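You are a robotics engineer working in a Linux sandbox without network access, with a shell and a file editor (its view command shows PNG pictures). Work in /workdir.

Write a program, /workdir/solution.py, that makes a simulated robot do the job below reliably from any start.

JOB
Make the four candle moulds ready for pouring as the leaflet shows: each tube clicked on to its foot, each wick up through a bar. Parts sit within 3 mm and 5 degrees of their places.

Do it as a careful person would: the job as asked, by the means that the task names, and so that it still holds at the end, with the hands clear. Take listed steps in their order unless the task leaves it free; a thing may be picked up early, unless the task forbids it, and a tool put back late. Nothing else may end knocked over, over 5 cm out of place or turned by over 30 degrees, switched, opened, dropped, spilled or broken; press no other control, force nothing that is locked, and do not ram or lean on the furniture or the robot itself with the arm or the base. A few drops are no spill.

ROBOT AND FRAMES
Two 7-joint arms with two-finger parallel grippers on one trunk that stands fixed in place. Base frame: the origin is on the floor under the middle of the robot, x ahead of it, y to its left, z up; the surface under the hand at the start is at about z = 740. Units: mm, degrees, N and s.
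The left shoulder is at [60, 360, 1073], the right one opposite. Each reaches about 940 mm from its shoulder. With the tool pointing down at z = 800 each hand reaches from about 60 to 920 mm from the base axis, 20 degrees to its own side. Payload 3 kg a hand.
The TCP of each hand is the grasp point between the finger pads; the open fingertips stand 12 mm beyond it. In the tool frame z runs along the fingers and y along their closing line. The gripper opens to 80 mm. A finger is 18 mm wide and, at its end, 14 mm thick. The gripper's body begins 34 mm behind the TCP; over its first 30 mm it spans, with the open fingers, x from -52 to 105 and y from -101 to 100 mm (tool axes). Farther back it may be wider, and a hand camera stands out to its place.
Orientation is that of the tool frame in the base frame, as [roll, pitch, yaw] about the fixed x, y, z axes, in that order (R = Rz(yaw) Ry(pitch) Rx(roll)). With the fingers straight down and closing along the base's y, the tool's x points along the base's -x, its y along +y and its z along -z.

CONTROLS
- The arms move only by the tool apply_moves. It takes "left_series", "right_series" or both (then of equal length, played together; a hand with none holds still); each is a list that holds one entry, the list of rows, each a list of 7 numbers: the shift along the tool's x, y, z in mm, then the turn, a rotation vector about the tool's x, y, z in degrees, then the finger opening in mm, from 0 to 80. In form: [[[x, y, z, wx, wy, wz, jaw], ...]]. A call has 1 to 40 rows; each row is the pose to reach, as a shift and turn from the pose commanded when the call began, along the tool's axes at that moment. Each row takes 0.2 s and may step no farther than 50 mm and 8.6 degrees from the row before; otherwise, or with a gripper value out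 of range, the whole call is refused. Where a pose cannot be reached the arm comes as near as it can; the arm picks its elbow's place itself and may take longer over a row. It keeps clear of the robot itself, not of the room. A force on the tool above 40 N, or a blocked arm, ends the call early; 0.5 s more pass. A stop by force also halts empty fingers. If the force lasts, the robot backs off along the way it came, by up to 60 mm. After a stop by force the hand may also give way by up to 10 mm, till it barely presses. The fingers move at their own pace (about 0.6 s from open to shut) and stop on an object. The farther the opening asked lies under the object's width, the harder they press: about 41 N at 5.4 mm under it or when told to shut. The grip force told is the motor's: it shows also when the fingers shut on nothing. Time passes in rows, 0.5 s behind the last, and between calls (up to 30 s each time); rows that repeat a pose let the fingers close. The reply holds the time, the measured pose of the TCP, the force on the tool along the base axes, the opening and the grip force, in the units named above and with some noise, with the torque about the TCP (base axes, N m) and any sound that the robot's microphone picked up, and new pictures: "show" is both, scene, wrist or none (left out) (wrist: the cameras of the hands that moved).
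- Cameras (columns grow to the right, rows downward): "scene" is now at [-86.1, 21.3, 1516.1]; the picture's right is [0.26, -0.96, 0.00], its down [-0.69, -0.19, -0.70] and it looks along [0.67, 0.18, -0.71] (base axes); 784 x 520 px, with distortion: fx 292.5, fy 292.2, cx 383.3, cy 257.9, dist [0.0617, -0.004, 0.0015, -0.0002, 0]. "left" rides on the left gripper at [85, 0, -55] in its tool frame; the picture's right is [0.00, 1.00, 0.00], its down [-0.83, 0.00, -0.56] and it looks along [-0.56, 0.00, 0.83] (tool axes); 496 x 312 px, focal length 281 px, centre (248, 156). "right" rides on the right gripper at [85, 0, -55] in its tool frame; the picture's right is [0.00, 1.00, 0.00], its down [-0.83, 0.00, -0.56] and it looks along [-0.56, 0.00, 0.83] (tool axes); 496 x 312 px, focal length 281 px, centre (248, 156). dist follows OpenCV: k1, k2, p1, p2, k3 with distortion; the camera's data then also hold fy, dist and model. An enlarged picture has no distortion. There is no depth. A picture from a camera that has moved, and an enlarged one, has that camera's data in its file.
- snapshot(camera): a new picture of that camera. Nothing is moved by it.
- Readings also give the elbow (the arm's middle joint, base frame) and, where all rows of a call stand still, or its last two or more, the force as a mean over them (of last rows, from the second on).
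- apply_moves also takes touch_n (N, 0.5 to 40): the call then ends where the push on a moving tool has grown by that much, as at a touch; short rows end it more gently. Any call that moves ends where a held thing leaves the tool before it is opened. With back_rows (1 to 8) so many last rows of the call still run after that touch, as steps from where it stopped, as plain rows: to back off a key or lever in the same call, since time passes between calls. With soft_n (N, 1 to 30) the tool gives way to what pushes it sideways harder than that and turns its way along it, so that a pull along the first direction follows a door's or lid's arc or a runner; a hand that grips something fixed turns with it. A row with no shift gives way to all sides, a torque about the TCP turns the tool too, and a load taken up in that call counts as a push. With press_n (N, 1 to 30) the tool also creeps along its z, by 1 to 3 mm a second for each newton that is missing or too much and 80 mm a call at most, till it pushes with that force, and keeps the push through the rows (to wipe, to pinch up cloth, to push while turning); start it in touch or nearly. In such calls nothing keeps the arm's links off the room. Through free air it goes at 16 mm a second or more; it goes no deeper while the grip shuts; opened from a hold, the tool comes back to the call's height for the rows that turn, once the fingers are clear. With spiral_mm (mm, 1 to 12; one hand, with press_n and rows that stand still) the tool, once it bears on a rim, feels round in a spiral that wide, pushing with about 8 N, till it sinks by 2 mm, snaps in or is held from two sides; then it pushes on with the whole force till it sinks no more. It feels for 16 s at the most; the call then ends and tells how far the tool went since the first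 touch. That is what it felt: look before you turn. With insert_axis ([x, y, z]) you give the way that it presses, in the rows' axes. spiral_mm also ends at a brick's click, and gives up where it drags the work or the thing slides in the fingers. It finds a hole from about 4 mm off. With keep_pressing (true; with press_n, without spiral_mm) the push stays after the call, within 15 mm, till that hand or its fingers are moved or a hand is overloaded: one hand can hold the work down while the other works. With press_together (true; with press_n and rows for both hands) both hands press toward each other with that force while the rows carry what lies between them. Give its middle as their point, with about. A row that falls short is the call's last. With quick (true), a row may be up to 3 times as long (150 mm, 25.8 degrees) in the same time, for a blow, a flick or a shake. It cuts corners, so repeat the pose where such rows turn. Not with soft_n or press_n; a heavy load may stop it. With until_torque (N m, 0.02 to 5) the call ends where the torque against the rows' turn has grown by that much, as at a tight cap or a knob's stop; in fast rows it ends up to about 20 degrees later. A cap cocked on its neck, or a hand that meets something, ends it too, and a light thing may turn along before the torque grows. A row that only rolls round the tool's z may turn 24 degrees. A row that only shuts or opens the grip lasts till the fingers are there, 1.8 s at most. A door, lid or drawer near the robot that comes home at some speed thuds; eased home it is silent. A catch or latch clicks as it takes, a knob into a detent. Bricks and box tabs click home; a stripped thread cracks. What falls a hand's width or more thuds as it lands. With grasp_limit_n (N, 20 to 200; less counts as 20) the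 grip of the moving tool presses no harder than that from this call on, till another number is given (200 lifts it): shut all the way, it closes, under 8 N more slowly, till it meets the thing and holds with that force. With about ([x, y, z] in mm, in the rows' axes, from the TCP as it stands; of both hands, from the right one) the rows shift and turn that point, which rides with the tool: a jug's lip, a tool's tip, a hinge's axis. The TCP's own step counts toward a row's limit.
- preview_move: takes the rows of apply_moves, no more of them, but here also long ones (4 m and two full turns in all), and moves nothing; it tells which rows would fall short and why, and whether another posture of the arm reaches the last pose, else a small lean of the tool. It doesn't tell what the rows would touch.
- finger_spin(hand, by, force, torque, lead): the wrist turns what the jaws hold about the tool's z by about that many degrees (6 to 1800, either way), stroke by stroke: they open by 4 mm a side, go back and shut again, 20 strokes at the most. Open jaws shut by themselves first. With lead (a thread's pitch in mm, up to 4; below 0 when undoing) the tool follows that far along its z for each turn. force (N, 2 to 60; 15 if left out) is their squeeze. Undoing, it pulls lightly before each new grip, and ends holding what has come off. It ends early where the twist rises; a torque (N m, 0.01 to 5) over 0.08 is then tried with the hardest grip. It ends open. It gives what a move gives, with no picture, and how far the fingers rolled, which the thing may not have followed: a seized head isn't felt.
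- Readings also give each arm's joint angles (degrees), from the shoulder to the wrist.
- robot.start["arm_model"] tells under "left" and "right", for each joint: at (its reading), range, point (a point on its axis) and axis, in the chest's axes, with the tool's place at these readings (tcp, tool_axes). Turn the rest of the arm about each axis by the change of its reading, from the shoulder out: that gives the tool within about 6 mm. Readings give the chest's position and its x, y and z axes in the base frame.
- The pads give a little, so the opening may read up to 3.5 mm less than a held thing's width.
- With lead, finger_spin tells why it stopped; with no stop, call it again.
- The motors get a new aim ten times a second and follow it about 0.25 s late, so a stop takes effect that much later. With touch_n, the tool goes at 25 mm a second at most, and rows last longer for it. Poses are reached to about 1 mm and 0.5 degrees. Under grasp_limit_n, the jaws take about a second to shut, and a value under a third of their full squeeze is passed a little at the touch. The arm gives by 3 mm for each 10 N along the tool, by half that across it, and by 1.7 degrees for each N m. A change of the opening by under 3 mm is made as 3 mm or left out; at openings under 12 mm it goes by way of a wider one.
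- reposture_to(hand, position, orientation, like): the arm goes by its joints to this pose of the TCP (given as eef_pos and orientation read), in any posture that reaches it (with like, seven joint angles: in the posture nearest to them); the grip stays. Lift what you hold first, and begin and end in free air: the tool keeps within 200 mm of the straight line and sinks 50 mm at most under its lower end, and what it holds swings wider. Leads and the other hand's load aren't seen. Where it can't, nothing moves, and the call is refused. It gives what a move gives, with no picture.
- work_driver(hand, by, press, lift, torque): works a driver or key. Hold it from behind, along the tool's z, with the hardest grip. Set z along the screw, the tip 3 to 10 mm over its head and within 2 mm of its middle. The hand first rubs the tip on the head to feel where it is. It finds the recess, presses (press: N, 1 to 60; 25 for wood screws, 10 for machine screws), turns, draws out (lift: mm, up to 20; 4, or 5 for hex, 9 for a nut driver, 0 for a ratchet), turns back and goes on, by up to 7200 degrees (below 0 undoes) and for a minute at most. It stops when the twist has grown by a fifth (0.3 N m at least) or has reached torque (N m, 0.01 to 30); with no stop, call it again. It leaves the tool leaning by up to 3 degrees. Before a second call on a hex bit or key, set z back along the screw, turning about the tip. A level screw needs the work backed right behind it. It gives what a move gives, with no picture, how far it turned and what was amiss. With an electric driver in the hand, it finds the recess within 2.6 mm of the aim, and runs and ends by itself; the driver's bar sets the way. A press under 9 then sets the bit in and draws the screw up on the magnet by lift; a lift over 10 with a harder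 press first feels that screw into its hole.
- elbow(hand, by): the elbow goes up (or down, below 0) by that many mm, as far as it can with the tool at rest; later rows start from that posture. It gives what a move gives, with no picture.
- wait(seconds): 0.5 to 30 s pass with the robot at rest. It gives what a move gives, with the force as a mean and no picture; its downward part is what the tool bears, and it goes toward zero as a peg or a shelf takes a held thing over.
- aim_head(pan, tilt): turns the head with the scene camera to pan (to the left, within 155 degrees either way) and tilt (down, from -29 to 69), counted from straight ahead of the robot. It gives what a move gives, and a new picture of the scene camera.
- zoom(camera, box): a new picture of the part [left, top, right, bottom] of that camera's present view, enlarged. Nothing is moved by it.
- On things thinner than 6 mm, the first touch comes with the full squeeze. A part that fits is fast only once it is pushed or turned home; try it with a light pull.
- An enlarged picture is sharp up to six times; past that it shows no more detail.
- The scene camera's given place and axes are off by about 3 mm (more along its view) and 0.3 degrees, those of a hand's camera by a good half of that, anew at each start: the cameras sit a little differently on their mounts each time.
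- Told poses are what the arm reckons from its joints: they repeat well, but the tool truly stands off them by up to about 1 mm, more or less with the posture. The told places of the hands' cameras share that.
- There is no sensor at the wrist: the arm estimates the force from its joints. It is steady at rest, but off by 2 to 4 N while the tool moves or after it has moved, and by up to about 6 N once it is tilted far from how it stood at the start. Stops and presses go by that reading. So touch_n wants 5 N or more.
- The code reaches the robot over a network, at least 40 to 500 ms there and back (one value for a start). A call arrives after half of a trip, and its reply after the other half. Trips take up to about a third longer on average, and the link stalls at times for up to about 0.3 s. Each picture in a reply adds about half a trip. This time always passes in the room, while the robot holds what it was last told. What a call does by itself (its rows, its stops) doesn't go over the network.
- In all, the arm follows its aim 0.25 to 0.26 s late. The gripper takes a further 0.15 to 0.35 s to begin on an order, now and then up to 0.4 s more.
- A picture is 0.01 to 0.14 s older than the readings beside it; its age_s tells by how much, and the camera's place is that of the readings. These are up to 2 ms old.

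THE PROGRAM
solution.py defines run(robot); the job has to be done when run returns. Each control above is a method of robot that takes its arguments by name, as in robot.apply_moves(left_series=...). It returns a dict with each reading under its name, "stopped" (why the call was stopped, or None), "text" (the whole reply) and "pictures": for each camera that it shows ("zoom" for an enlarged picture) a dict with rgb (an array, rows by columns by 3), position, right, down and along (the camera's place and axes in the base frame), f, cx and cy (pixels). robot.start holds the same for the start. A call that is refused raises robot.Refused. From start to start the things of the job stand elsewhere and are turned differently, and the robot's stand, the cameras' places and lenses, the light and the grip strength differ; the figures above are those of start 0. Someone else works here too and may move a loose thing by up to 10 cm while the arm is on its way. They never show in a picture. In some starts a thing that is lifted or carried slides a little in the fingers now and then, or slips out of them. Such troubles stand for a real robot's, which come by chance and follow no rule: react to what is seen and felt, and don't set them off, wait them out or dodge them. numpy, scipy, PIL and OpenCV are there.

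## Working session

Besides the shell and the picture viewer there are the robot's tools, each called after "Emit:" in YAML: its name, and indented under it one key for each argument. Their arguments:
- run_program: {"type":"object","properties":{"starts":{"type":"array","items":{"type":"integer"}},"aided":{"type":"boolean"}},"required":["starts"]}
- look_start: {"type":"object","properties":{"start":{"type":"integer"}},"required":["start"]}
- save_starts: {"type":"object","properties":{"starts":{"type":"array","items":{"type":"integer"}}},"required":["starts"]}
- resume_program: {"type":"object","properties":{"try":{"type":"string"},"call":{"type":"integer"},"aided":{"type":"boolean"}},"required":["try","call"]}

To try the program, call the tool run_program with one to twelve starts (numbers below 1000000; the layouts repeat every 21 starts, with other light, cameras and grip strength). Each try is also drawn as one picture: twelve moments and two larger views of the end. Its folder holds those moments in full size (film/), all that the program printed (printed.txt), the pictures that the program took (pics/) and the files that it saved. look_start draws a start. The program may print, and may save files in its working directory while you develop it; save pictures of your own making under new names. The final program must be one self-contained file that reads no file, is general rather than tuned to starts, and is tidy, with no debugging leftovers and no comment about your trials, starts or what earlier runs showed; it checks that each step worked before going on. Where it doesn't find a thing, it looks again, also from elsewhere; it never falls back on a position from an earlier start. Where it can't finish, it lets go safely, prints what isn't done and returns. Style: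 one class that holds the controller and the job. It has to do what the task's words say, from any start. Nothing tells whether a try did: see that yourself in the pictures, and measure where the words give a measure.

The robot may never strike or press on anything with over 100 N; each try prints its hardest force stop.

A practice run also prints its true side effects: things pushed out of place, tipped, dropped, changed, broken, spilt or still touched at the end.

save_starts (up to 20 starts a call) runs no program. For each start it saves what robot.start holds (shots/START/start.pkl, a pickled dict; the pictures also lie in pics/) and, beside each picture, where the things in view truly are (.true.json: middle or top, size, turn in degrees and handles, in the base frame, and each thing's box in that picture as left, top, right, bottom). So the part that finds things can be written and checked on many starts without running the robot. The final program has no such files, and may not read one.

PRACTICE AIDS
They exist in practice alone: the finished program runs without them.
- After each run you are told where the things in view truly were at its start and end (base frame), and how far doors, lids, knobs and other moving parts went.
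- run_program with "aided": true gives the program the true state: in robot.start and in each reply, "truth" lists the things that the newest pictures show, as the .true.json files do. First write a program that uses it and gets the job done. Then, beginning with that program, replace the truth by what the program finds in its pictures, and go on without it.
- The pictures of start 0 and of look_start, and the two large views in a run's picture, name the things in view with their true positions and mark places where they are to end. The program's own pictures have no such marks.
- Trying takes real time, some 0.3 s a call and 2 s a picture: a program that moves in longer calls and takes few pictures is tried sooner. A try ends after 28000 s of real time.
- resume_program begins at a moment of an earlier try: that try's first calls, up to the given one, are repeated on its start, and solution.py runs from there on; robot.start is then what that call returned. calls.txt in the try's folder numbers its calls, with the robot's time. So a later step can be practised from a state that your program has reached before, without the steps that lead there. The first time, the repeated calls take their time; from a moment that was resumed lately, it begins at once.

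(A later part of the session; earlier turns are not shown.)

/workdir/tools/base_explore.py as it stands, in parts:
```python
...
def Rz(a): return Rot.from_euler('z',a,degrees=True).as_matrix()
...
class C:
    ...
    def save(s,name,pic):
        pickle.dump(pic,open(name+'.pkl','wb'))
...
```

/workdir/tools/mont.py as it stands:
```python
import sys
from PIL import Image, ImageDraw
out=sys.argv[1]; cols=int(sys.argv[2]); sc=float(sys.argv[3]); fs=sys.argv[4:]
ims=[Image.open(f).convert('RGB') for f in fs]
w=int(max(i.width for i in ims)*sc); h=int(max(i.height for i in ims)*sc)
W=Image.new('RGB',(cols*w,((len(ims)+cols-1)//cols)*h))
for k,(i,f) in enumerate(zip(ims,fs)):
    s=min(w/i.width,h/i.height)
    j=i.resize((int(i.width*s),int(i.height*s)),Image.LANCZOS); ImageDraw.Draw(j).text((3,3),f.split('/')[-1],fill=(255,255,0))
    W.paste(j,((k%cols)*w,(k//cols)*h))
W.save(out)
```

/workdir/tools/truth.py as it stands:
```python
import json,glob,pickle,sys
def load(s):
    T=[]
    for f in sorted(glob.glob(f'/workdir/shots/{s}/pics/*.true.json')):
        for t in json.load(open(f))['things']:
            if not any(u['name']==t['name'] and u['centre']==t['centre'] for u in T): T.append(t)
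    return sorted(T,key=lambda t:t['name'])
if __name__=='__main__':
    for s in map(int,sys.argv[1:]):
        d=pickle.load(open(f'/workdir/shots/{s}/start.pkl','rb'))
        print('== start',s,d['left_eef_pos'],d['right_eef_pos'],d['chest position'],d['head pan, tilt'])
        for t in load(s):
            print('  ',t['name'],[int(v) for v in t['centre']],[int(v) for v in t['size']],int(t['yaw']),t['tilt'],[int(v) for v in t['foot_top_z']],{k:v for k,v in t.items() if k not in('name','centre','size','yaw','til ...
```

Emit:
run_program:
  starts: [0,2,3,5,7,10,12,17,18,19,20]

```text
start 0: the program ran to its end; ended at 19 s after 24 calls; force stops 0; side effects: none; picture: runs/006_start0/film.png
truly, at the start (base frame, mm): mould base middle [765.0, 80.0, 752.0], turned -90.0 degrees; slim mould foot middle [765.0, 448.0, 761.0], turned -78.0 degrees; tabbed wick middle [667.0, 467.0, 806.0], turned -78.0 degrees; wick bar middle [857.0, -376.0, 750.0], turned -94.0 degrees; square mould foot middle [948.0, 341.0, 758.0], turned -122.0 degrees; tabbed wick middle [679.0, 412.0, 806.0], turned -78.0 degrees; wick bar middle [608.0, -148.0, 753.0], turned -153.0 degrees; hexagon mould foot middle [852.0, 371.0, 761.0], turned 10.0 degrees; tabbed wick middle [690.0, 357.0, 806.0], turned -78.0 degrees; wick bar middle [612.0, 15.0, 745.0], turned 111.0 degrees; wide mould foot middle [840.0, 555.0, 760.0], turned -12.0 degrees; tabbed wick middle [702.0, 302.0, 806.0], turned -78.0 degrees; wick bar middle [782.0, -423.0, 745.0], turned -27.0 degrees; slim mould tube middle [917.0, -277.0, 796.0], turned -1.0 degrees; square mould tube middle [819.0, -123.0, 789.0], turned 122.0 degrees; hexagon mould tube middle [766.0, -194.0, 784.0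], turned -78.0 degrees
truly, at the end (base frame, mm): mould base middle [765.0, 80.0, 752.0], turned -90.0 degrees; slim mould foot middle [765.0, 448.0, 761.0], turned -78.0 degrees; tabbed wick middle [667.0, 467.0, 806.0], turned -78.0 degrees; wick bar middle [857.0, -376.0, 750.0], turned -94.0 degrees; square mould foot middle [948.0, 341.0, 758.0], turned -122.0 degrees; tabbed wick middle [679.0, 412.0, 806.0], turned -78.0 degrees; wick bar middle [608.0, -148.0, 753.0], turned -153.0 degrees; hexagon mould foot middle [852.0, 371.0, 761.0], turned 10.0 degrees; tabbed wick middle [690.0, 357.0, 806.0], turned -78.0 degrees; wick bar middle [612.0, 15.0, 745.0], turned 111.0 degrees; wide mould foot middle [840.0, 555.0, 760.0], turned -12.0 degrees; tabbed wick middle [702.0, 302.0, 806.0], turned -78.0 degrees; wick bar middle [782.0, -423.0, 745.0], turned -27.0 degrees; slim mould tube middle [917.0, -277.0, 796.0], turned -1.0 degrees; square mould tube middle [819.0, -123.0, 789.0], turned 122.0 degrees; hexagon mould tube middle [766.0, -194.0, 784.0], turned -78.0 degrees

start 2: the program ran to its end; ended at 19 s after 21 calls; force stops 0; side effects: none; picture: runs/006_start2/film.png
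truly, at the start (base frame, mm): mould base middle [721.0, 183.0, 752.0], turned -89.0 degrees; slim mould foot middle [750.0, 552.0, 761.0], turned -28.0 degrees; tabbed wick middle [631.0, 585.0, 806.0], turned -80.0 degrees; wick bar middle [808.0, -135.0, 753.0], turned 94.0 degrees; square mould foot middle [800.0, 638.0, 761.0], turned -66.0 degrees; tabbed wick middle [640.0, 530.0, 806.0], turned -80.0 degrees; wick bar middle [584.0, 48.0, 745.0], turned -148.0 degrees; hexagon mould foot middle [747.0, 464.0, 761.0], turned -58.0 degrees; tabbed wick middle [650.0, 474.0, 806.0], turned -80.0 degrees; wick bar middle [567.0, 228.0, 745.0], turned -35.0 degrees; wide mould foot middle [733.0, 793.0, 753.0], turned 146.0 degrees; tabbed wick middle [659.0, 419.0, 806.0], turned -80.0 degrees; wick bar middle [724.0, -322.0, 745.0], turned 18.0 degrees; slim mould tube middle [893.0, -338.0, 788.0], turned 64.0 degrees; square mould tube middle [803.0, -75.0, 789.0], turned -78.0 degrees; hexagon mould tube middle [715.0, -94.0, 784.0], turned -78.0 degrees
truly, at the end (base frame, mm): mould base middle [721.0, 183.0, 752.0], turned -89.0 degrees; slim mould foot middle [750.0, 552.0, 761.0], turned -28.0 degrees; tabbed wick middle [631.0, 585.0, 806.0], turned -80.0 degrees; wick bar middle [808.0, -135.0, 753.0], turned 94.0 degrees; square mould foot middle [800.0, 638.0, 761.0], turned -66.0 degrees; tabbed wick middle [640.0, 530.0, 806.0], turned -80.0 degrees; wick bar middle [584.0, 48.0, 745.0], turned -148.0 degrees; hexagon mould foot middle [747.0, 464.0, 761.0], turned -58.0 degrees; tabbed wick middle [650.0, 474.0, 806.0], turned -80.0 degrees; wick bar middle [567.0, 228.0, 745.0], turned -35.0 degrees; wide mould foot middle [733.0, 793.0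, 753.0], turned 146.0 degrees; tabbed wick middle [659.0, 419.0, 806.0], turned -80.0 degrees; wick bar middle [724.0, -322.0, 745.0], turned 18.0 degrees; slim mould tube middle [893.0, -338.0, 788.0], turned 64.0 degrees; square mould tube middle [803.0, -75.0, 789.0], turned -78.0 degrees; hexagon mould tube middle [715.0, -94.0, 784.0], turned -78.0 degrees

start 3: the program ran to its end; ended at 29 s after 21 calls; force stops 0; side effects: none; picture: runs/006_start3/film.png
truly, at the start (base frame, mm): mould base middle [715.0, 130.0, 752.0], turned -90.0 degrees; slim mould foot middle [696.0, 468.0, 761.0], turned 48.0 degrees; tabbed wick middle [631.0, 523.0, 806.0], turned -81.0 degrees; wick bar middle [643.0, -149.0, 753.0], turned -78.0 degrees; square mould foot middle [571.0, 432.0, 759.0], turned 93.0 degrees; tabbed wick middle [640.0, 467.0, 806.0], turned -81.0 degrees; wick bar middle [561.0, -101.0, 753.0], turned -177.0 degrees; hexagon mould foot middle [738.0, 367.0, 761.0], turned 109.0 degrees; tabbed wick middle [649.0, 412.0, 806.0], turned -81.0 degrees; wick bar middle [526.0, 240.0, 745.0], turned 154.0 degrees; wide mould foot middle [913.0, 600.0, 753.0], turned 102.0 degrees; tabbed wick middle [657.0, 357.0, 806.0], turned -81.0 degrees; wick bar middle [847.0, -256.0, 753.0], turned -119.0 degrees; slim mould tube middle [806.0, -19.0, 788.0], turned -98.0 degrees; square mould tube middle [794.0, -132.0, 789.0], turned -50.0 degrees; hexagon mould tube middle [710.0, -113.0, 784.0], turned -150.0 degrees
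truly, at the end (base frame, mm): mould base middle [715.0, 130.0, 752.0], turned -90.0 degrees; slim mould foot middle [696.0, 468.0, 761.0], turned 48.0 degrees; tabbed wick middle [631.0, 523.0, 806.0], turned -81.0 degrees; wick bar middle [643.0, -149.0, 753.0], turned -78.0 degrees; square mould foot middle [571.0, 432.0, 759.0], turned 93.0 degrees; tabbed wick middle [640.0, 467.0, 806.0], turned -81.0 degrees; wick bar middle [561.0, -101.0, 753.0], turned -177.0 degrees; hexagon mould foot middle [738.0, 367.0, 761.0], turned 109.0 degrees; tabbed wick middle [649.0, 412.0, 806.0], turned -81.0 degrees; wick bar middle [526.0, 240.0, 745.0], turned 154.0 degrees; wide mould foot middle [913.0, 600.0, 753.0], turned 102.0 degrees; tabbed wick middle [657.0, 357.0, 806.0], turned -81.0 degrees; wick bar middle [847.0, -256.0, 753.0], turned -119.0 degrees; slim mould tube middle [806.0, -19.0, 788.0], turned -98.0 degrees; square mould tube middle [794.0, -132.0, 789.0], turned -50.0 degrees; hexagon mould tube middle [710.0, -113.0, 784.0], turned -150.0 degrees

start 5: the program ran to its end; ended at 20 s after 21 calls; force stops 0; side effects: none; picture: runs/006_start5/film.png
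truly, at the start (base frame, mm): mould base middle [765.0, 130.0, 752.0], turned -90.0 degrees; slim mould foot middle [774.0, 507.0, 761.0], turned -80.0 degrees; tabbed wick middle [677.0, 530.0, 806.0], turned -80.0 degrees; wick bar middle [863.0, 158.0, 745.0], turned -113.0 degrees; square mould foot middle [654.0, 212.0, 753.0], turned -120.0 degrees; tabbed wick middle [686.0, 474.0, 806.0], turned -80.0 degrees; wick bar middle [652.0, -296.0, 753.0], turned 173.0 degrees; hexagon mould foot middle [787.0, 352.0, 761.0], turned -79.0 degrees; tabbed wick middle [696.0, 419.0, 806.0], turned -80.0 degrees; wick bar middle [733.0, -64.0, 751.0], turned 19.0 degrees; wide mould foot middle [832.0, 575.0, 761.0], turned 59.0 degrees; tabbed wick middle [705.0, 364.0, 806.0], turned -80.0 degrees; wick bar middle [755.0, -342.0, 750.0], turned 60.0 degrees; slim mould tube middle [549.0, -2.0, 788.0], turned -133.0 degrees; square mould tube middle [854.0, -125.0, 789.0], turned -78.0 degrees; hexagon mould tube middle [753.0, -129.0, 784.0], turned 92.0 degrees
truly, at the end (base frame, mm): mould base middle [765.0, 130.0, 752.0], turned -90.0 degrees; slim mould foot middle [774.0, 507.0, 761.0], turned -80.0 degrees; tabbed wick middle [677.0, 530.0, 806.0], turned -80.0 degrees; wick bar middle [863.0, 158.0, 745.0], turned -113.0 degrees; square mould foot middle [654.0, 212.0, 753.0], turned -120.0 degrees; tabbed wick middle [686.0, 474.0, 806.0], turned -80.0 degrees; wick bar middle [652.0, -296.0, 753.0], turned 173.0 degrees; hexagon mould foot middle [787.0, 352.0, 761.0], turned -79.0 degrees; tabbed wick middle [696.0, 419.0, 806.0], turned -80.0 degrees; wick bar middle [733.0, -64.0, 751.0], turned 19.0 degrees; wide mould foot middle [832.0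, 575.0, 761.0], turned 59.0 degrees; tabbed wick middle [705.0, 364.0, 806.0], turned -80.0 degrees; wick bar middle [755.0, -342.0, 750.0], turned 60.0 degrees; slim mould tube middle [549.0, -2.0, 788.0], turned -133.0 degrees; square mould tube middle [854.0, -125.0, 789.0], turned -78.0 degrees; hexagon mould tube middle [753.0, -129.0, 784.0], turned 92.0 degrees

start 7: the program ran to its end; ended at 22 s after 21 calls; force stops 0; side effects: none; picture: runs/006_start7/film.png
truly, at the start (base frame, mm): mould base middle [765.0, 130.0, 752.0], turned -90.0 degrees; slim mould foot middle [802.0, 519.0, 761.0], turned -87.0 degrees; tabbed wick middle [667.0, 517.0, 806.0], turned -78.0 degrees; wick bar middle [585.0, 254.0, 745.0], turned -144.0 degrees; square mould foot middle [914.0, 429.0, 761.0], turned 111.0 degrees; tabbed wick middle [679.0, 462.0, 806.0], turned -78.0 degrees; wick bar middle [622.0, 119.0, 745.0], turned 44.0 degrees; hexagon mould foot middle [795.0, 389.0, 761.0], turned -91.0 degrees; tabbed wick middle [690.0, 407.0, 806.0], turned -78.0 degrees; wick bar middle [648.0, -27.0, 745.0], turned -100.0 degrees; wide mould foot middle [891.0, 596.0, 760.0], turned -23.0 degrees; tabbed wick middle [702.0, 352.0, 806.0], turned -78.0 degrees; wick bar middle [665.0, -320.0, 753.0], turned 142.0 degrees; slim mould tube middle [949.0, -330.0, 758.0], turned -147.0 degrees; square mould tube middle [823.0, -82.0, 789.0], turned -35.0 degrees; hexagon mould tube middle [745.0, -110.0, 784.0], turned -100.0 degrees
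truly, at the end (base frame, mm): mould base middle [765.0, 130.0, 752.0], turned -90.0 degrees; slim mould foot middle [802.0, 519.0, 761.0], turned -87.0 degrees; tabbed wick middle [667.0, 517.0, 806.0], turned -78.0 degrees; wick bar middle [585.0, 254.0, 745.0], turned -144.0 degrees; square mould foot middle [914.0, 429.0, 761.0], turned 111.0 degrees; tabbed wick middle [679.0, 462.0, 806.0], turned -78.0 degrees; wick bar middle [622.0, 119.0, 745.0], turned 44.0 degrees; hexagon mould foot middle [795.0, 389.0, 761.0], turned -91.0 degrees; tabbed wick middle [690.0, 407.0, 806.0], turned -78.0 degrees; wick bar middle [648.0, -27.0, 745.0], turned -100.0 degrees; wide mould foot middle [891.0, 596.0, 760.0], turned -23.0 degrees; tabbed wick middle [702.0, 352.0, 806.0], turned -78.0 degrees; wick bar middle [665.0, -320.0, 753.0], turned 142.0 degrees; slim mould tube middle [949.0, -330.0, 758.0], turned -147.0 degrees; square mould tube middle [823.0, -82.0, 789.0], turned -35.0 degrees; hexagon mould tube middle [745.0, -110.0, 784.0], turned -100.0 degrees

start 10: the program ran to its end; ended at 29 s after 21 calls; force stops 0; side effects: none; picture: runs/006_start10/film.png
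truly, at the start (base frame, mm): mould base middle [715.0, 80.0, 752.0], turned -90.0 degrees; slim mould foot middle [720.0, 451.0, 761.0], turned -80.0 degrees; tabbed wick middle [623.0, 473.0, 806.0], turned -80.0 degrees; wick bar middle [552.0, -26.0, 745.0], turned 31.0 degrees; square mould foot middle [871.0, 368.0, 761.0], turned -62.0 degrees; tabbed wick middle [633.0, 418.0, 806.0], turned -80.0 degrees; wick bar middle [489.0, -277.0, 745.0], turned -6.0 degrees; hexagon mould foot middle [799.0, 314.0, 761.0], turned -26.0 degrees; tabbed wick middle [643.0, 363.0, 806.0], turned -80.0 degrees; wick bar middle [855.0, -409.0, 745.0], turned 102.0 degrees; wide mould foot middle [810.0, 557.0, 760.0], turned 107.0 degrees; tabbed wick middle [653.0, 308.0, 806.0], turned -80.0 degrees; wick bar middle [591.0, -387.0, 750.0], turned -75.0 degrees; slim mould tube middle [660.0, -314.0, 796.0], turned 175.0 degrees; square mould tube middle [771.0, -119.0, 789.0], turned -56.0 degrees; hexagon mould tube middle [715.0, -194.0, 784.0], turned -78.0 degrees
truly, at the end (base frame, mm): mould base middle [715.0, 80.0, 752.0], turned -90.0 degrees; slim mould foot middle [720.0, 451.0, 761.0], turned -80.0 degrees; tabbed wick middle [623.0, 473.0, 806.0], turned -80.0 degrees; wick bar middle [552.0, -26.0, 745.0], turned 31.0 degrees; square mould foot middle [871.0, 368.0, 761.0], turned -62.0 degrees; tabbed wick middle [633.0, 418.0, 806.0], turned -80.0 degrees; wick bar middle [489.0, -277.0, 745.0], turned -6.0 degrees; hexagon mould foot middle [799.0, 314.0, 761.0], turned -26.0 degrees; tabbed wick middle [643.0, 363.0, 806.0], turned -80.0 degrees; wick bar middle [855.0, -409.0, 745.0], turned 102.0 degrees; wide mould foot middle [810.0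, 557.0, 760.0], turned 107.0 degrees; tabbed wick middle [653.0, 308.0, 806.0], turned -80.0 degrees; wick bar middle [591.0, -387.0, 750.0], turned -75.0 degrees; slim mould tube middle [660.0, -314.0, 796.0], turned 175.0 degrees; square mould tube middle [771.0, -119.0, 789.0], turned -56.0 degrees; hexagon mould tube middle [715.0, -194.0, 784.0], turned -78.0 degrees

start 12: the program ran to its end; ended at 26 s after 21 calls; force stops 0; side effects: none; picture: runs/006_start12/film.png
truly, at the start (base frame, mm): mould base middle [715.0, 130.0, 752.0], turned -90.0 degrees; slim mould foot middle [724.0, 494.0, 761.0], turned -80.0 degrees; tabbed wick middle [627.0, 518.0, 806.0], turned -80.0 degrees; wick bar middle [623.0, 215.0, 745.0], turned -78.0 degrees; square mould foot middle [609.0, 342.0, 761.0], turned -170.0 degrees; tabbed wick middle [636.0, 462.0, 806.0], turned -80.0 degrees; wick bar middle [582.0, -34.0, 745.0], turned -33.0 degrees; hexagon mould foot middle [739.0, 406.0, 761.0], turned -80.0 degrees; tabbed wick middle [646.0, 407.0, 806.0], turned -80.0 degrees; wick bar middle [823.0, -173.0, 753.0], turned -5.0 degrees; wide mould foot middle [743.0, 602.0, 758.0], turned -18.0 degrees; tabbed wick middle [655.0, 352.0, 806.0], turned -80.0 degrees; wick bar middle [546.0, -386.0, 745.0], turned -163.0 degrees; slim mould tube middle [835.0, -246.0, 796.0], turned 163.0 degrees; square mould tube middle [800.0, -128.0, 789.0], turned -78.0 degrees; hexagon mould tube middle [694.0, -125.0, 784.0], turned 76.0 degrees
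truly, at the end (base frame, mm): mould base middle [715.0, 130.0, 752.0], turned -90.0 degrees; slim mould foot middle [724.0, 494.0, 761.0], turned -80.0 degrees; tabbed wick middle [627.0, 518.0, 806.0], turned -80.0 degrees; wick bar middle [623.0, 215.0, 745.0], turned -78.0 degrees; square mould foot middle [609.0, 342.0, 761.0], turned -170.0 degrees; tabbed wick middle [636.0, 462.0, 806.0], turned -80.0 degrees; wick bar middle [582.0, -34.0, 745.0], turned -33.0 degrees; hexagon mould foot middle [739.0, 406.0, 761.0], turned -80.0 degrees; tabbed wick middle [646.0, 407.0, 806.0], turned -80.0 degrees; wick bar middle [823.0, -173.0, 753.0], turned -5.0 degrees; wide mould foot middle [743.0, 602.0, 758.0], turned -18.0 degrees; tabbed wick middle [655.0, 352.0, 806.0], turned -80.0 degrees; wick bar middle [546.0, -386.0, 745.0], turned -163.0 degrees; slim mould tube middle [835.0, -246.0, 796.0], turned 163.0 degrees; square mould tube middle [800.0, -128.0, 789.0], turned -78.0 degrees; hexagon mould tube middle [694.0, -125.0, 784.0], turned 76.0 degrees

start 17: the program ran to its end; ended at 23 s after 21 calls; force stops 0; side effects: none; picture: runs/006_start17/film.png
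truly, at the start (base frame, mm): mould base middle [715.0, 280.0, 752.0], turned -90.0 degrees; slim mould foot middle [720.0, 649.0, 761.0], turned -79.0 degrees; tabbed wick middle [622.0, 670.0, 806.0], turned -79.0 degrees; wick bar middle [629.0, -112.0, 753.0], turned -163.0 degrees; square mould foot middle [806.0, 275.0, 753.0], turned 20.0 degrees; tabbed wick middle [632.0, 615.0, 806.0], turned -79.0 degrees; wick bar middle [611.0, -191.0, 753.0], turned -129.0 degrees; hexagon mould foot middle [768.0, 531.0, 761.0], turned -70.0 degrees; tabbed wick middle [643.0, 560.0, 806.0], turned -79.0 degrees; wick bar middle [366.0, 241.0, 745.0], turned 74.0 degrees; wide mould foot middle [546.0, 678.0, 759.0], turned -53.0 degrees; tabbed wick middle [653.0, 505.0, 806.0], turned -79.0 degrees; wick bar middle [565.0, 46.0, 753.0], turned 30.0 degrees; slim mould tube middle [661.0, -250.0, 758.0], turned 13.0 degrees; square mould tube middle [774.0, 41.0, 789.0], turned 169.0 degrees; hexagon mould tube middle [715.0, 6.0, 784.0], turned -78.0 degrees
truly, at the end (base frame, mm): mould base middle [715.0, 280.0, 752.0], turned -90.0 degrees; slim mould foot middle [720.0, 649.0, 761.0], turned -79.0 degrees; tabbed wick middle [622.0, 670.0, 806.0], turned -79.0 degrees; wick bar middle [629.0, -112.0, 753.0], turned -163.0 degrees; square mould foot middle [806.0, 275.0, 753.0], turned 20.0 degrees; tabbed wick middle [632.0, 615.0, 806.0], turned -79.0 degrees; wick bar middle [611.0, -191.0, 753.0], turned -129.0 degrees; hexagon mould foot middle [768.0, 531.0, 761.0], turned -70.0 degrees; tabbed wick middle [643.0, 560.0, 806.0], turned -79.0 degrees; wick bar middle [366.0, 241.0, 745.0], turned 74.0 degrees; wide mould foot middle [546.0, 678.0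, 759.0], turned -53.0 degrees; tabbed wick middle [653.0, 505.0, 806.0], turned -79.0 degrees; wick bar middle [565.0, 46.0, 753.0], turned 30.0 degrees; slim mould tube middle [661.0, -250.0, 758.0], turned 13.0 degrees; square mould tube middle [774.0, 41.0, 789.0], turned 169.0 degrees; hexagon mould tube middle [715.0, 6.0, 784.0], turned -78.0 degrees

start 18: the program ran to its end; ended at 19 s after 21 calls; force stops 0; side effects: none; picture: runs/006_start18/film.png
truly, at the start (base frame, mm): mould base middle [664.0, 162.0, 752.0], turned 169.0 degrees; slim mould foot middle [715.0, 547.0, 761.0], turned -78.0 degrees; tabbed wick middle [617.0, 566.0, 806.0], turned -78.0 degrees; wick bar middle [617.0, -158.0, 753.0], turned 174.0 degrees; square mould foot middle [665.0, 614.0, 761.0], turned 74.0 degrees; tabbed wick middle [629.0, 512.0, 806.0], turned -78.0 degrees; wick bar middle [871.0, -206.0, 753.0], turned -118.0 degrees; hexagon mould foot middle [802.0, 506.0, 761.0], turned 20.0 degrees; tabbed wick middle [640.0, 457.0, 806.0], turned -78.0 degrees; wick bar middle [512.0, -198.0, 745.0], turned 115.0 degrees; wide mould foot middle [817.0, 646.0, 761.0], turned 7.0 degrees; tabbed wick middle [652.0, 402.0, 806.0], turned -78.0 degrees; wick bar middle [557.0, -17.0, 749.0], turned 70.0 degrees; slim mould tube middle [863.0, -362.0, 788.0], turned 86.0 degrees; square mould tube middle [782.0, -49.0, 789.0], turned -119.0 degrees; hexagon mould tube middle [718.0, -100.0, 784.0], turned -79.0 degrees
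truly, at the end (base frame, mm): mould base middle [664.0, 162.0, 752.0], turned 169.0 degrees; slim mould foot middle [715.0, 547.0, 761.0], turned -78.0 degrees; tabbed wick middle [617.0, 566.0, 806.0], turned -78.0 degrees; wick bar middle [617.0, -158.0, 753.0], turned 174.0 degrees; square mould foot middle [665.0, 614.0, 761.0], turned 74.0 degrees; tabbed wick middle [629.0, 512.0, 806.0], turned -78.0 degrees; wick bar middle [871.0, -206.0, 753.0], turned -118.0 degrees; hexagon mould foot middle [802.0, 506.0, 761.0], turned 20.0 degrees; tabbed wick middle [640.0, 457.0, 806.0], turned -78.0 degrees; wick bar middle [512.0, -198.0, 745.0], turned 115.0 degrees; wide mould foot middle [817.0, 646.0, 761.0], turned 7.0 degrees; tabbed wick middle [652.0, 402.0, 806.0], turned -78.0 degrees; wick bar middle [557.0, -17.0, 749.0], turned 70.0 degrees; slim mould tube middle [863.0, -362.0, 788.0], turned 86.0 degrees; square mould tube middle [782.0, -49.0, 789.0], turned -119.0 degrees; hexagon mould tube middle [718.0, -100.0, 784.0], turned -79.0 degrees

start 19: the program ran to its end; ended at 33 s after 21 calls; force stops 0; side effects: none; picture: runs/006_start19/film.png
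truly, at the start (base frame, mm): mould base middle [715.0, 180.0, 752.0], turned -90.0 degrees; slim mould foot middle [688.0, 553.0, 761.0], turned -175.0 degrees; tabbed wick middle [617.0, 567.0, 806.0], turned -78.0 degrees; wick bar middle [852.0, -240.0, 753.0], turned -37.0 degrees; square mould foot middle [545.0, 661.0, 753.0], turned 29.0 degrees; tabbed wick middle [629.0, 512.0, 806.0], turned -78.0 degrees; wick bar middle [880.0, -181.0, 751.0], turned -50.0 degrees; hexagon mould foot middle [718.0, 486.0, 761.0], turned 106.0 degrees; tabbed wick middle [640.0, 457.0, 806.0], turned -78.0 degrees; wick bar middle [559.0, 85.0, 745.0], turned 107.0 degrees; wide mould foot middle [798.0, 621.0, 761.0], turned -163.0 degrees; tabbed wick middle [652.0, 402.0, 806.0], turned -78.0 degrees; wick bar middle [608.0, 145.0, 745.0], turned 92.0 degrees; slim mould tube middle [660.0, -315.0, 788.0], turned 136.0 degrees; square mould tube middle [779.0, -72.0, 789.0], turned -29.0 degrees; hexagon mould tube middle [715.0, -94.0, 784.0], turned -78.0 degrees
truly, at the end (base frame, mm): mould base middle [715.0, 180.0, 752.0], turned -90.0 degrees; slim mould foot middle [688.0, 553.0, 761.0], turned -175.0 degrees; tabbed wick middle [617.0, 567.0, 806.0], turned -78.0 degrees; wick bar middle [852.0, -240.0, 753.0], turned -37.0 degrees; square mould foot middle [545.0, 661.0, 753.0], turned 29.0 degrees; tabbed wick middle [629.0, 512.0, 806.0], turned -78.0 degrees; wick bar middle [880.0, -181.0, 751.0], turned -50.0 degrees; hexagon mould foot middle [718.0, 486.0, 761.0], turned 106.0 degrees; tabbed wick middle [640.0, 457.0, 806.0], turned -78.0 degrees; wick bar middle [559.0, 85.0, 745.0], turned 107.0 degrees; wide mould foot middle [798.0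, 621.0, 761.0], turned -163.0 degrees; tabbed wick middle [652.0, 402.0, 806.0], turned -78.0 degrees; wick bar middle [608.0, 145.0, 745.0], turned 92.0 degrees; slim mould tube middle [660.0, -315.0, 788.0], turned 136.0 degrees; square mould tube middle [779.0, -72.0, 789.0], turned -29.0 degrees; hexagon mould tube middle [715.0, -94.0, 784.0], turned -78.0 degrees

start 20: the program ran to its end; ended at 23 s after 24 calls; force stops 0; side effects: none; picture: runs/006_start20/film.png
truly, at the start (base frame, mm): mould base middle [672.0, 173.0, 752.0], turned 37.0 degrees; slim mould foot middle [677.0, 553.0, 761.0], turned 60.0 degrees; tabbed wick middle [614.0, 566.0, 806.0], turned -75.0 degrees; wick bar middle [623.0, -283.0, 753.0], turned -1.0 degrees; square mould foot middle [861.0, 488.0, 761.0], turned 55.0 degrees; tabbed wick middle [628.0, 511.0, 806.0], turned -75.0 degrees; wick bar middle [644.0, -93.0, 753.0], turned 125.0 degrees; hexagon mould foot middle [754.0, 431.0, 761.0], turned 109.0 degrees; tabbed wick middle [642.0, 457.0, 806.0], turned -75.0 degrees; wick bar middle [602.0, -217.0, 753.0], turned 47.0 degrees; wide mould foot middle [768.0, 621.0, 761.0], turned 120.0 degrees; tabbed wick middle [656.0, 403.0, 806.0], turned -75.0 degrees; wick bar middle [841.0, -235.0, 753.0], turned -89.0 degrees; slim mould tube middle [930.0, -244.0, 758.0], turned -111.0 degrees; square mould tube middle [803.0, -75.0, 789.0], turned -78.0 degrees; hexagon mould tube middle [711.0, -47.0, 784.0], turned 32.0 degrees
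truly, at the end (base frame, mm): mould base middle [672.0, 173.0, 752.0], turned 37.0 degrees; slim mould foot middle [677.0, 553.0, 761.0], turned 60.0 degrees; tabbed wick middle [614.0, 566.0, 806.0], turned -75.0 degrees; wick bar middle [623.0, -283.0, 753.0], turned -1.0 degrees; square mould foot middle [861.0, 488.0, 761.0], turned 55.0 degrees; tabbed wick middle [628.0, 511.0, 806.0], turned -75.0 degrees; wick bar middle [644.0, -93.0, 753.0], turned 125.0 degrees; hexagon mould foot middle [754.0, 431.0, 761.0], turned 109.0 degrees; tabbed wick middle [642.0, 457.0, 806.0], turned -75.0 degrees; wick bar middle [602.0, -217.0, 753.0], turned 47.0 degrees; wide mould foot middle [768.0, 621.0, 761.0], turned 120.0 degrees; tabbed wick middle [656.0, 403.0, 806.0], turned -75.0 degrees; wick bar middle [841.0, -235.0, 753.0], turned -89.0 degrees; slim mould tube middle [930.0, -244.0, 758.0], turned -111.0 degrees; square mould tube middle [803.0, -75.0, 789.0], turned -78.0 degrees; hexagon mould tube middle [711.0, -47.0, 784.0], turned 32.0 degrees
```

```bash
cd /workdir
python3 - <<'E'
import pickle,numpy as np,cv2,glob
from PIL import Image
S=[0,2,3,5,7,10,12,17,18,19,20]
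rows=[]
for s in S[:8]:
    d=pickle.load(open(f'runs/006_start{s}/survey.pkl','rb'))
    print(s,d['scene']['f'],[round(t['f']) for t in d['tiles']][:3],[d[h][0][2]['f'] for h in('left','right')])
    rows.append(np.hstack([cv2.resize(z[2]['rgb'],(310,195)) for h in ('left','right') for z in d[h]]))
Image.fromarray(np.vstack(rows[:6])).save('pics/m.png')
E
```

```text
0 292.5 [1206, 1198, 1202] [951.5, 951.5]
2 384.6 [1221, 1210, 1217] [951.5, 951.5]
3 320.5 [1216, 1200, 1212] [951.5, 951.5]
5 348.4 [1209, 1201, 1205] [951.5, 951.5]
7 396.5 [1236, 1228, 1233] [951.5, 951.5]
10 348.9 [1211, 1202, 1206] [951.5, 951.5]
12 336.8 [1217, 1209, 1213] [951.5, 951.5]
17 358.8 [1221, 1211, 1217] [951.5, 951.5]
```

View /workdir/pics/m.png

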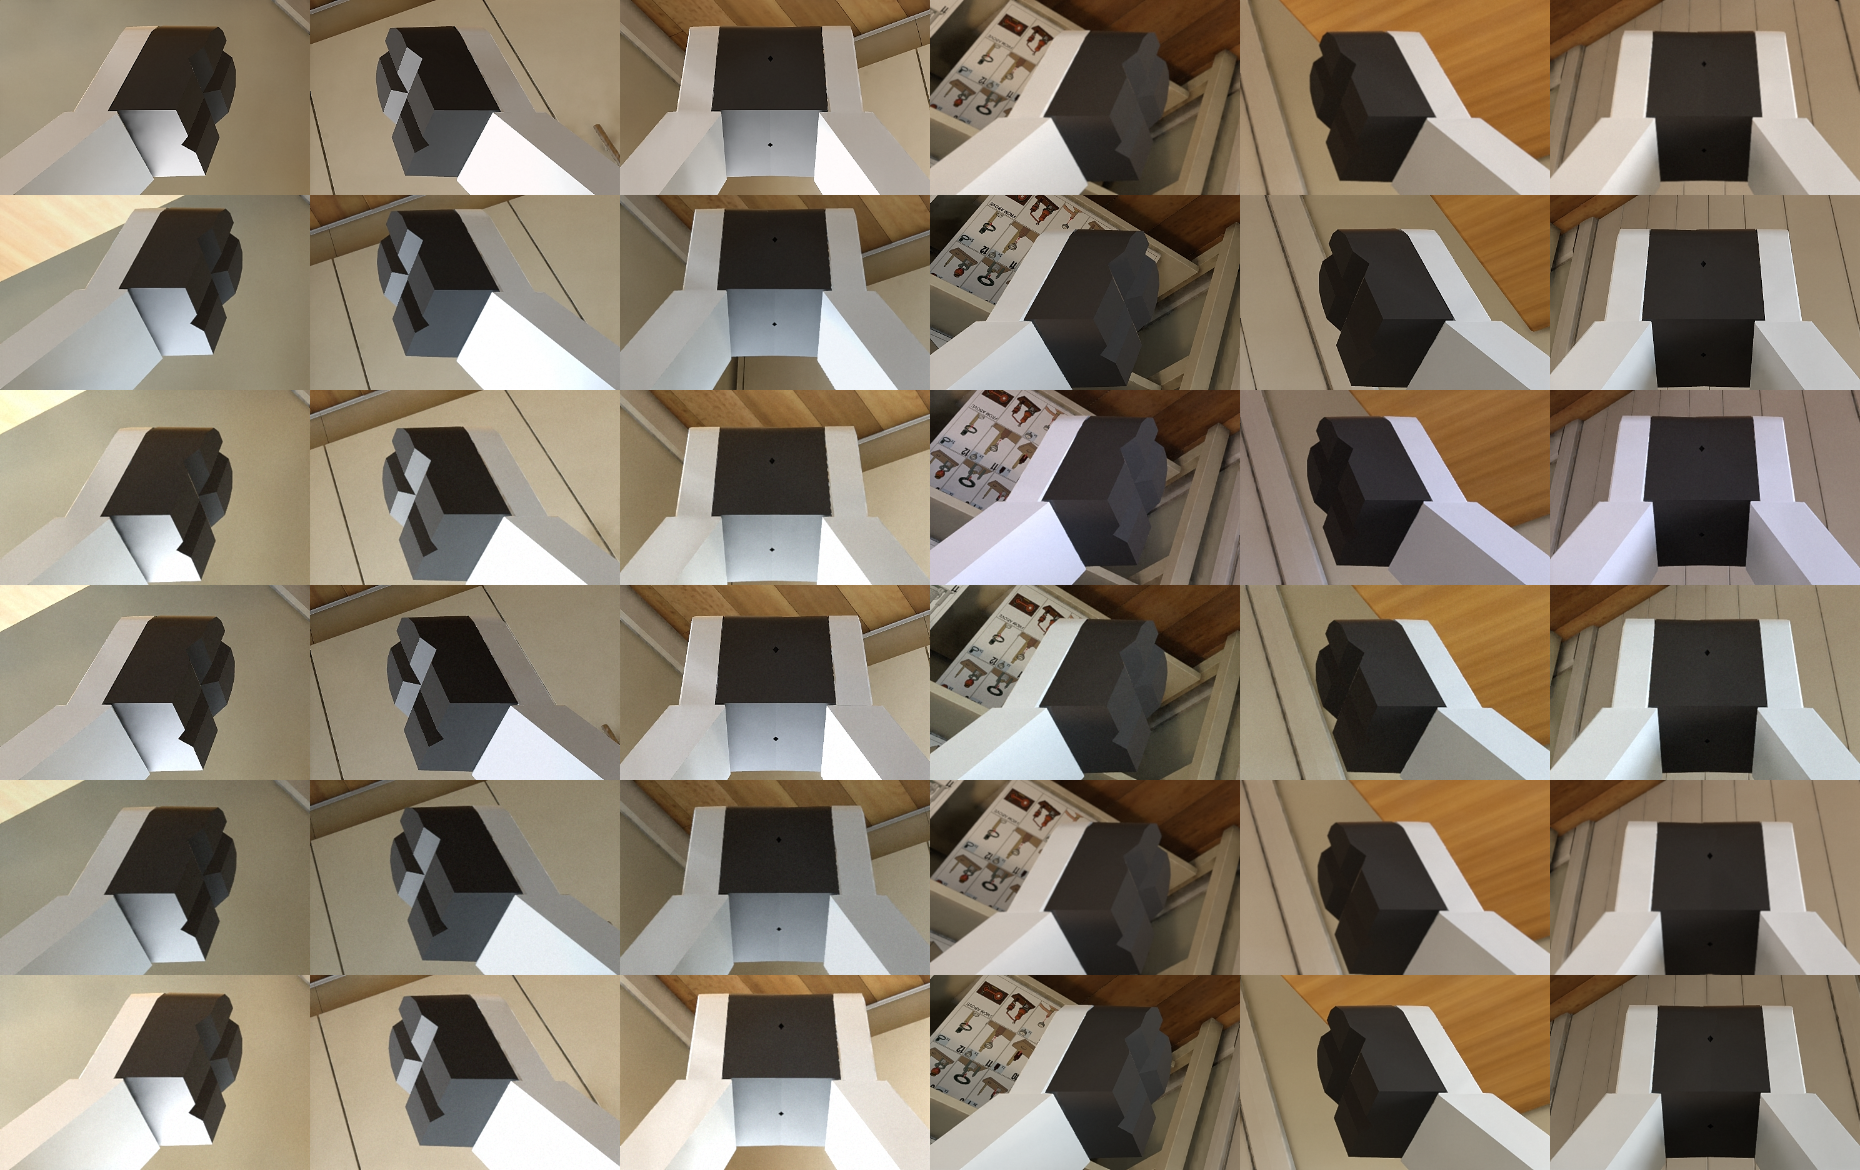

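```bash
cd /workdir; cat > tools/mos.py <<'E'
import pickle,numpy as np,cv2
S=[0,2,3,5,7,10,12,17,18,19,20]
def stitch(tiles):
    f=float(np.mean([t['f'] for t in tiles]))
    lo=np.min([[-t['cx']/t['f'],-t['cy']/t['f']] for t in tiles],0)
    hi=np.max([[(t['rgb'].shape[1]-t['cx'])/t['f'],(t['rgb'].shape[0]-t['cy'])/t['f']] for t in tiles],0)
    W,H=((hi-lo)*f).astype(int); cx,cy=-lo*f
    acc=np.zeros((H,W,3),np.float32); wt=np.zeros((H,W),np.float32)
    for t in tiles:
        s=f/t['f']; M=np.array([[s,0,cx-s*t['cx']],[0,s,cy-s*t['cy']]])
        h,w=t['rgb'].shape[:2]
        ww=np.outer(np.minimum(np.arange(h),np.arange(h)[::-1]),np.minimum(np.arange(w),np.arange(w)[::-1])).astype(np.float32)
        ww=cv2.warpAffine(ww,M,(W,H))
        acc+=cv2.warpAffine(t['rgb'],M,(W,H),borderMode=cv2.BORDER_REPLICATE)*ww[...,None]; wt+=ww
    return dict(tiles[0],rgb=(acc/np.maximum(wt,1e-6)[...,None]).astype(np.uint8),f=f,cx=cx,cy=cy)
def get(s): return stitch(pickle.load(open(f'/workdir/runs/006_start{s}/survey.pkl','rb'))['tiles'])
def proj(p,P):
    d=np.asarray(P,float)-p['position']; z=d@p['along']
    return np.stack([p['cx']+p['f']*(d@p['right'])/z,p['cy']+p['f']*(d@p['down'])/z],-1)
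E
python3 - <<'E'
import sys; sys.path.insert(0,'tools')
from mos import *
from PIL import Image
rows=[]
for s in (5,19,12):
    m=get(s); print(m['rgb'].shape)
    u,v=proj(m,[700,130,740]).astype(int)
    im=m['rgb'][v-210:v+130,u-700:u+660]
    rows.append(im)
    if s==19:
        L=np.log(cv2.GaussianBlur(im.astype(np.float32),(0,0),1)+8)
        a=L[...,0]-L[...,1]; b=L[...,1]-L[...,2]
        rows.append(cv2.applyColorMap(np.clip((a+.1)*300,0,255).astype(np.uint8),cv2.COLORMAP_TURBO)[...,::-1])
        rows.append(cv2.applyColorMap(np.clip((b+.1)*250,0,255).astype(np.uint8),cv2.COLORMAP_TURBO)[...,::-1])
Image.fromarray(np.vstack(rows)).save('pics/m.png')
E
```

```text
(989, 2239, 3)
(1004, 2230, 3)
(997, 2240, 3)
```

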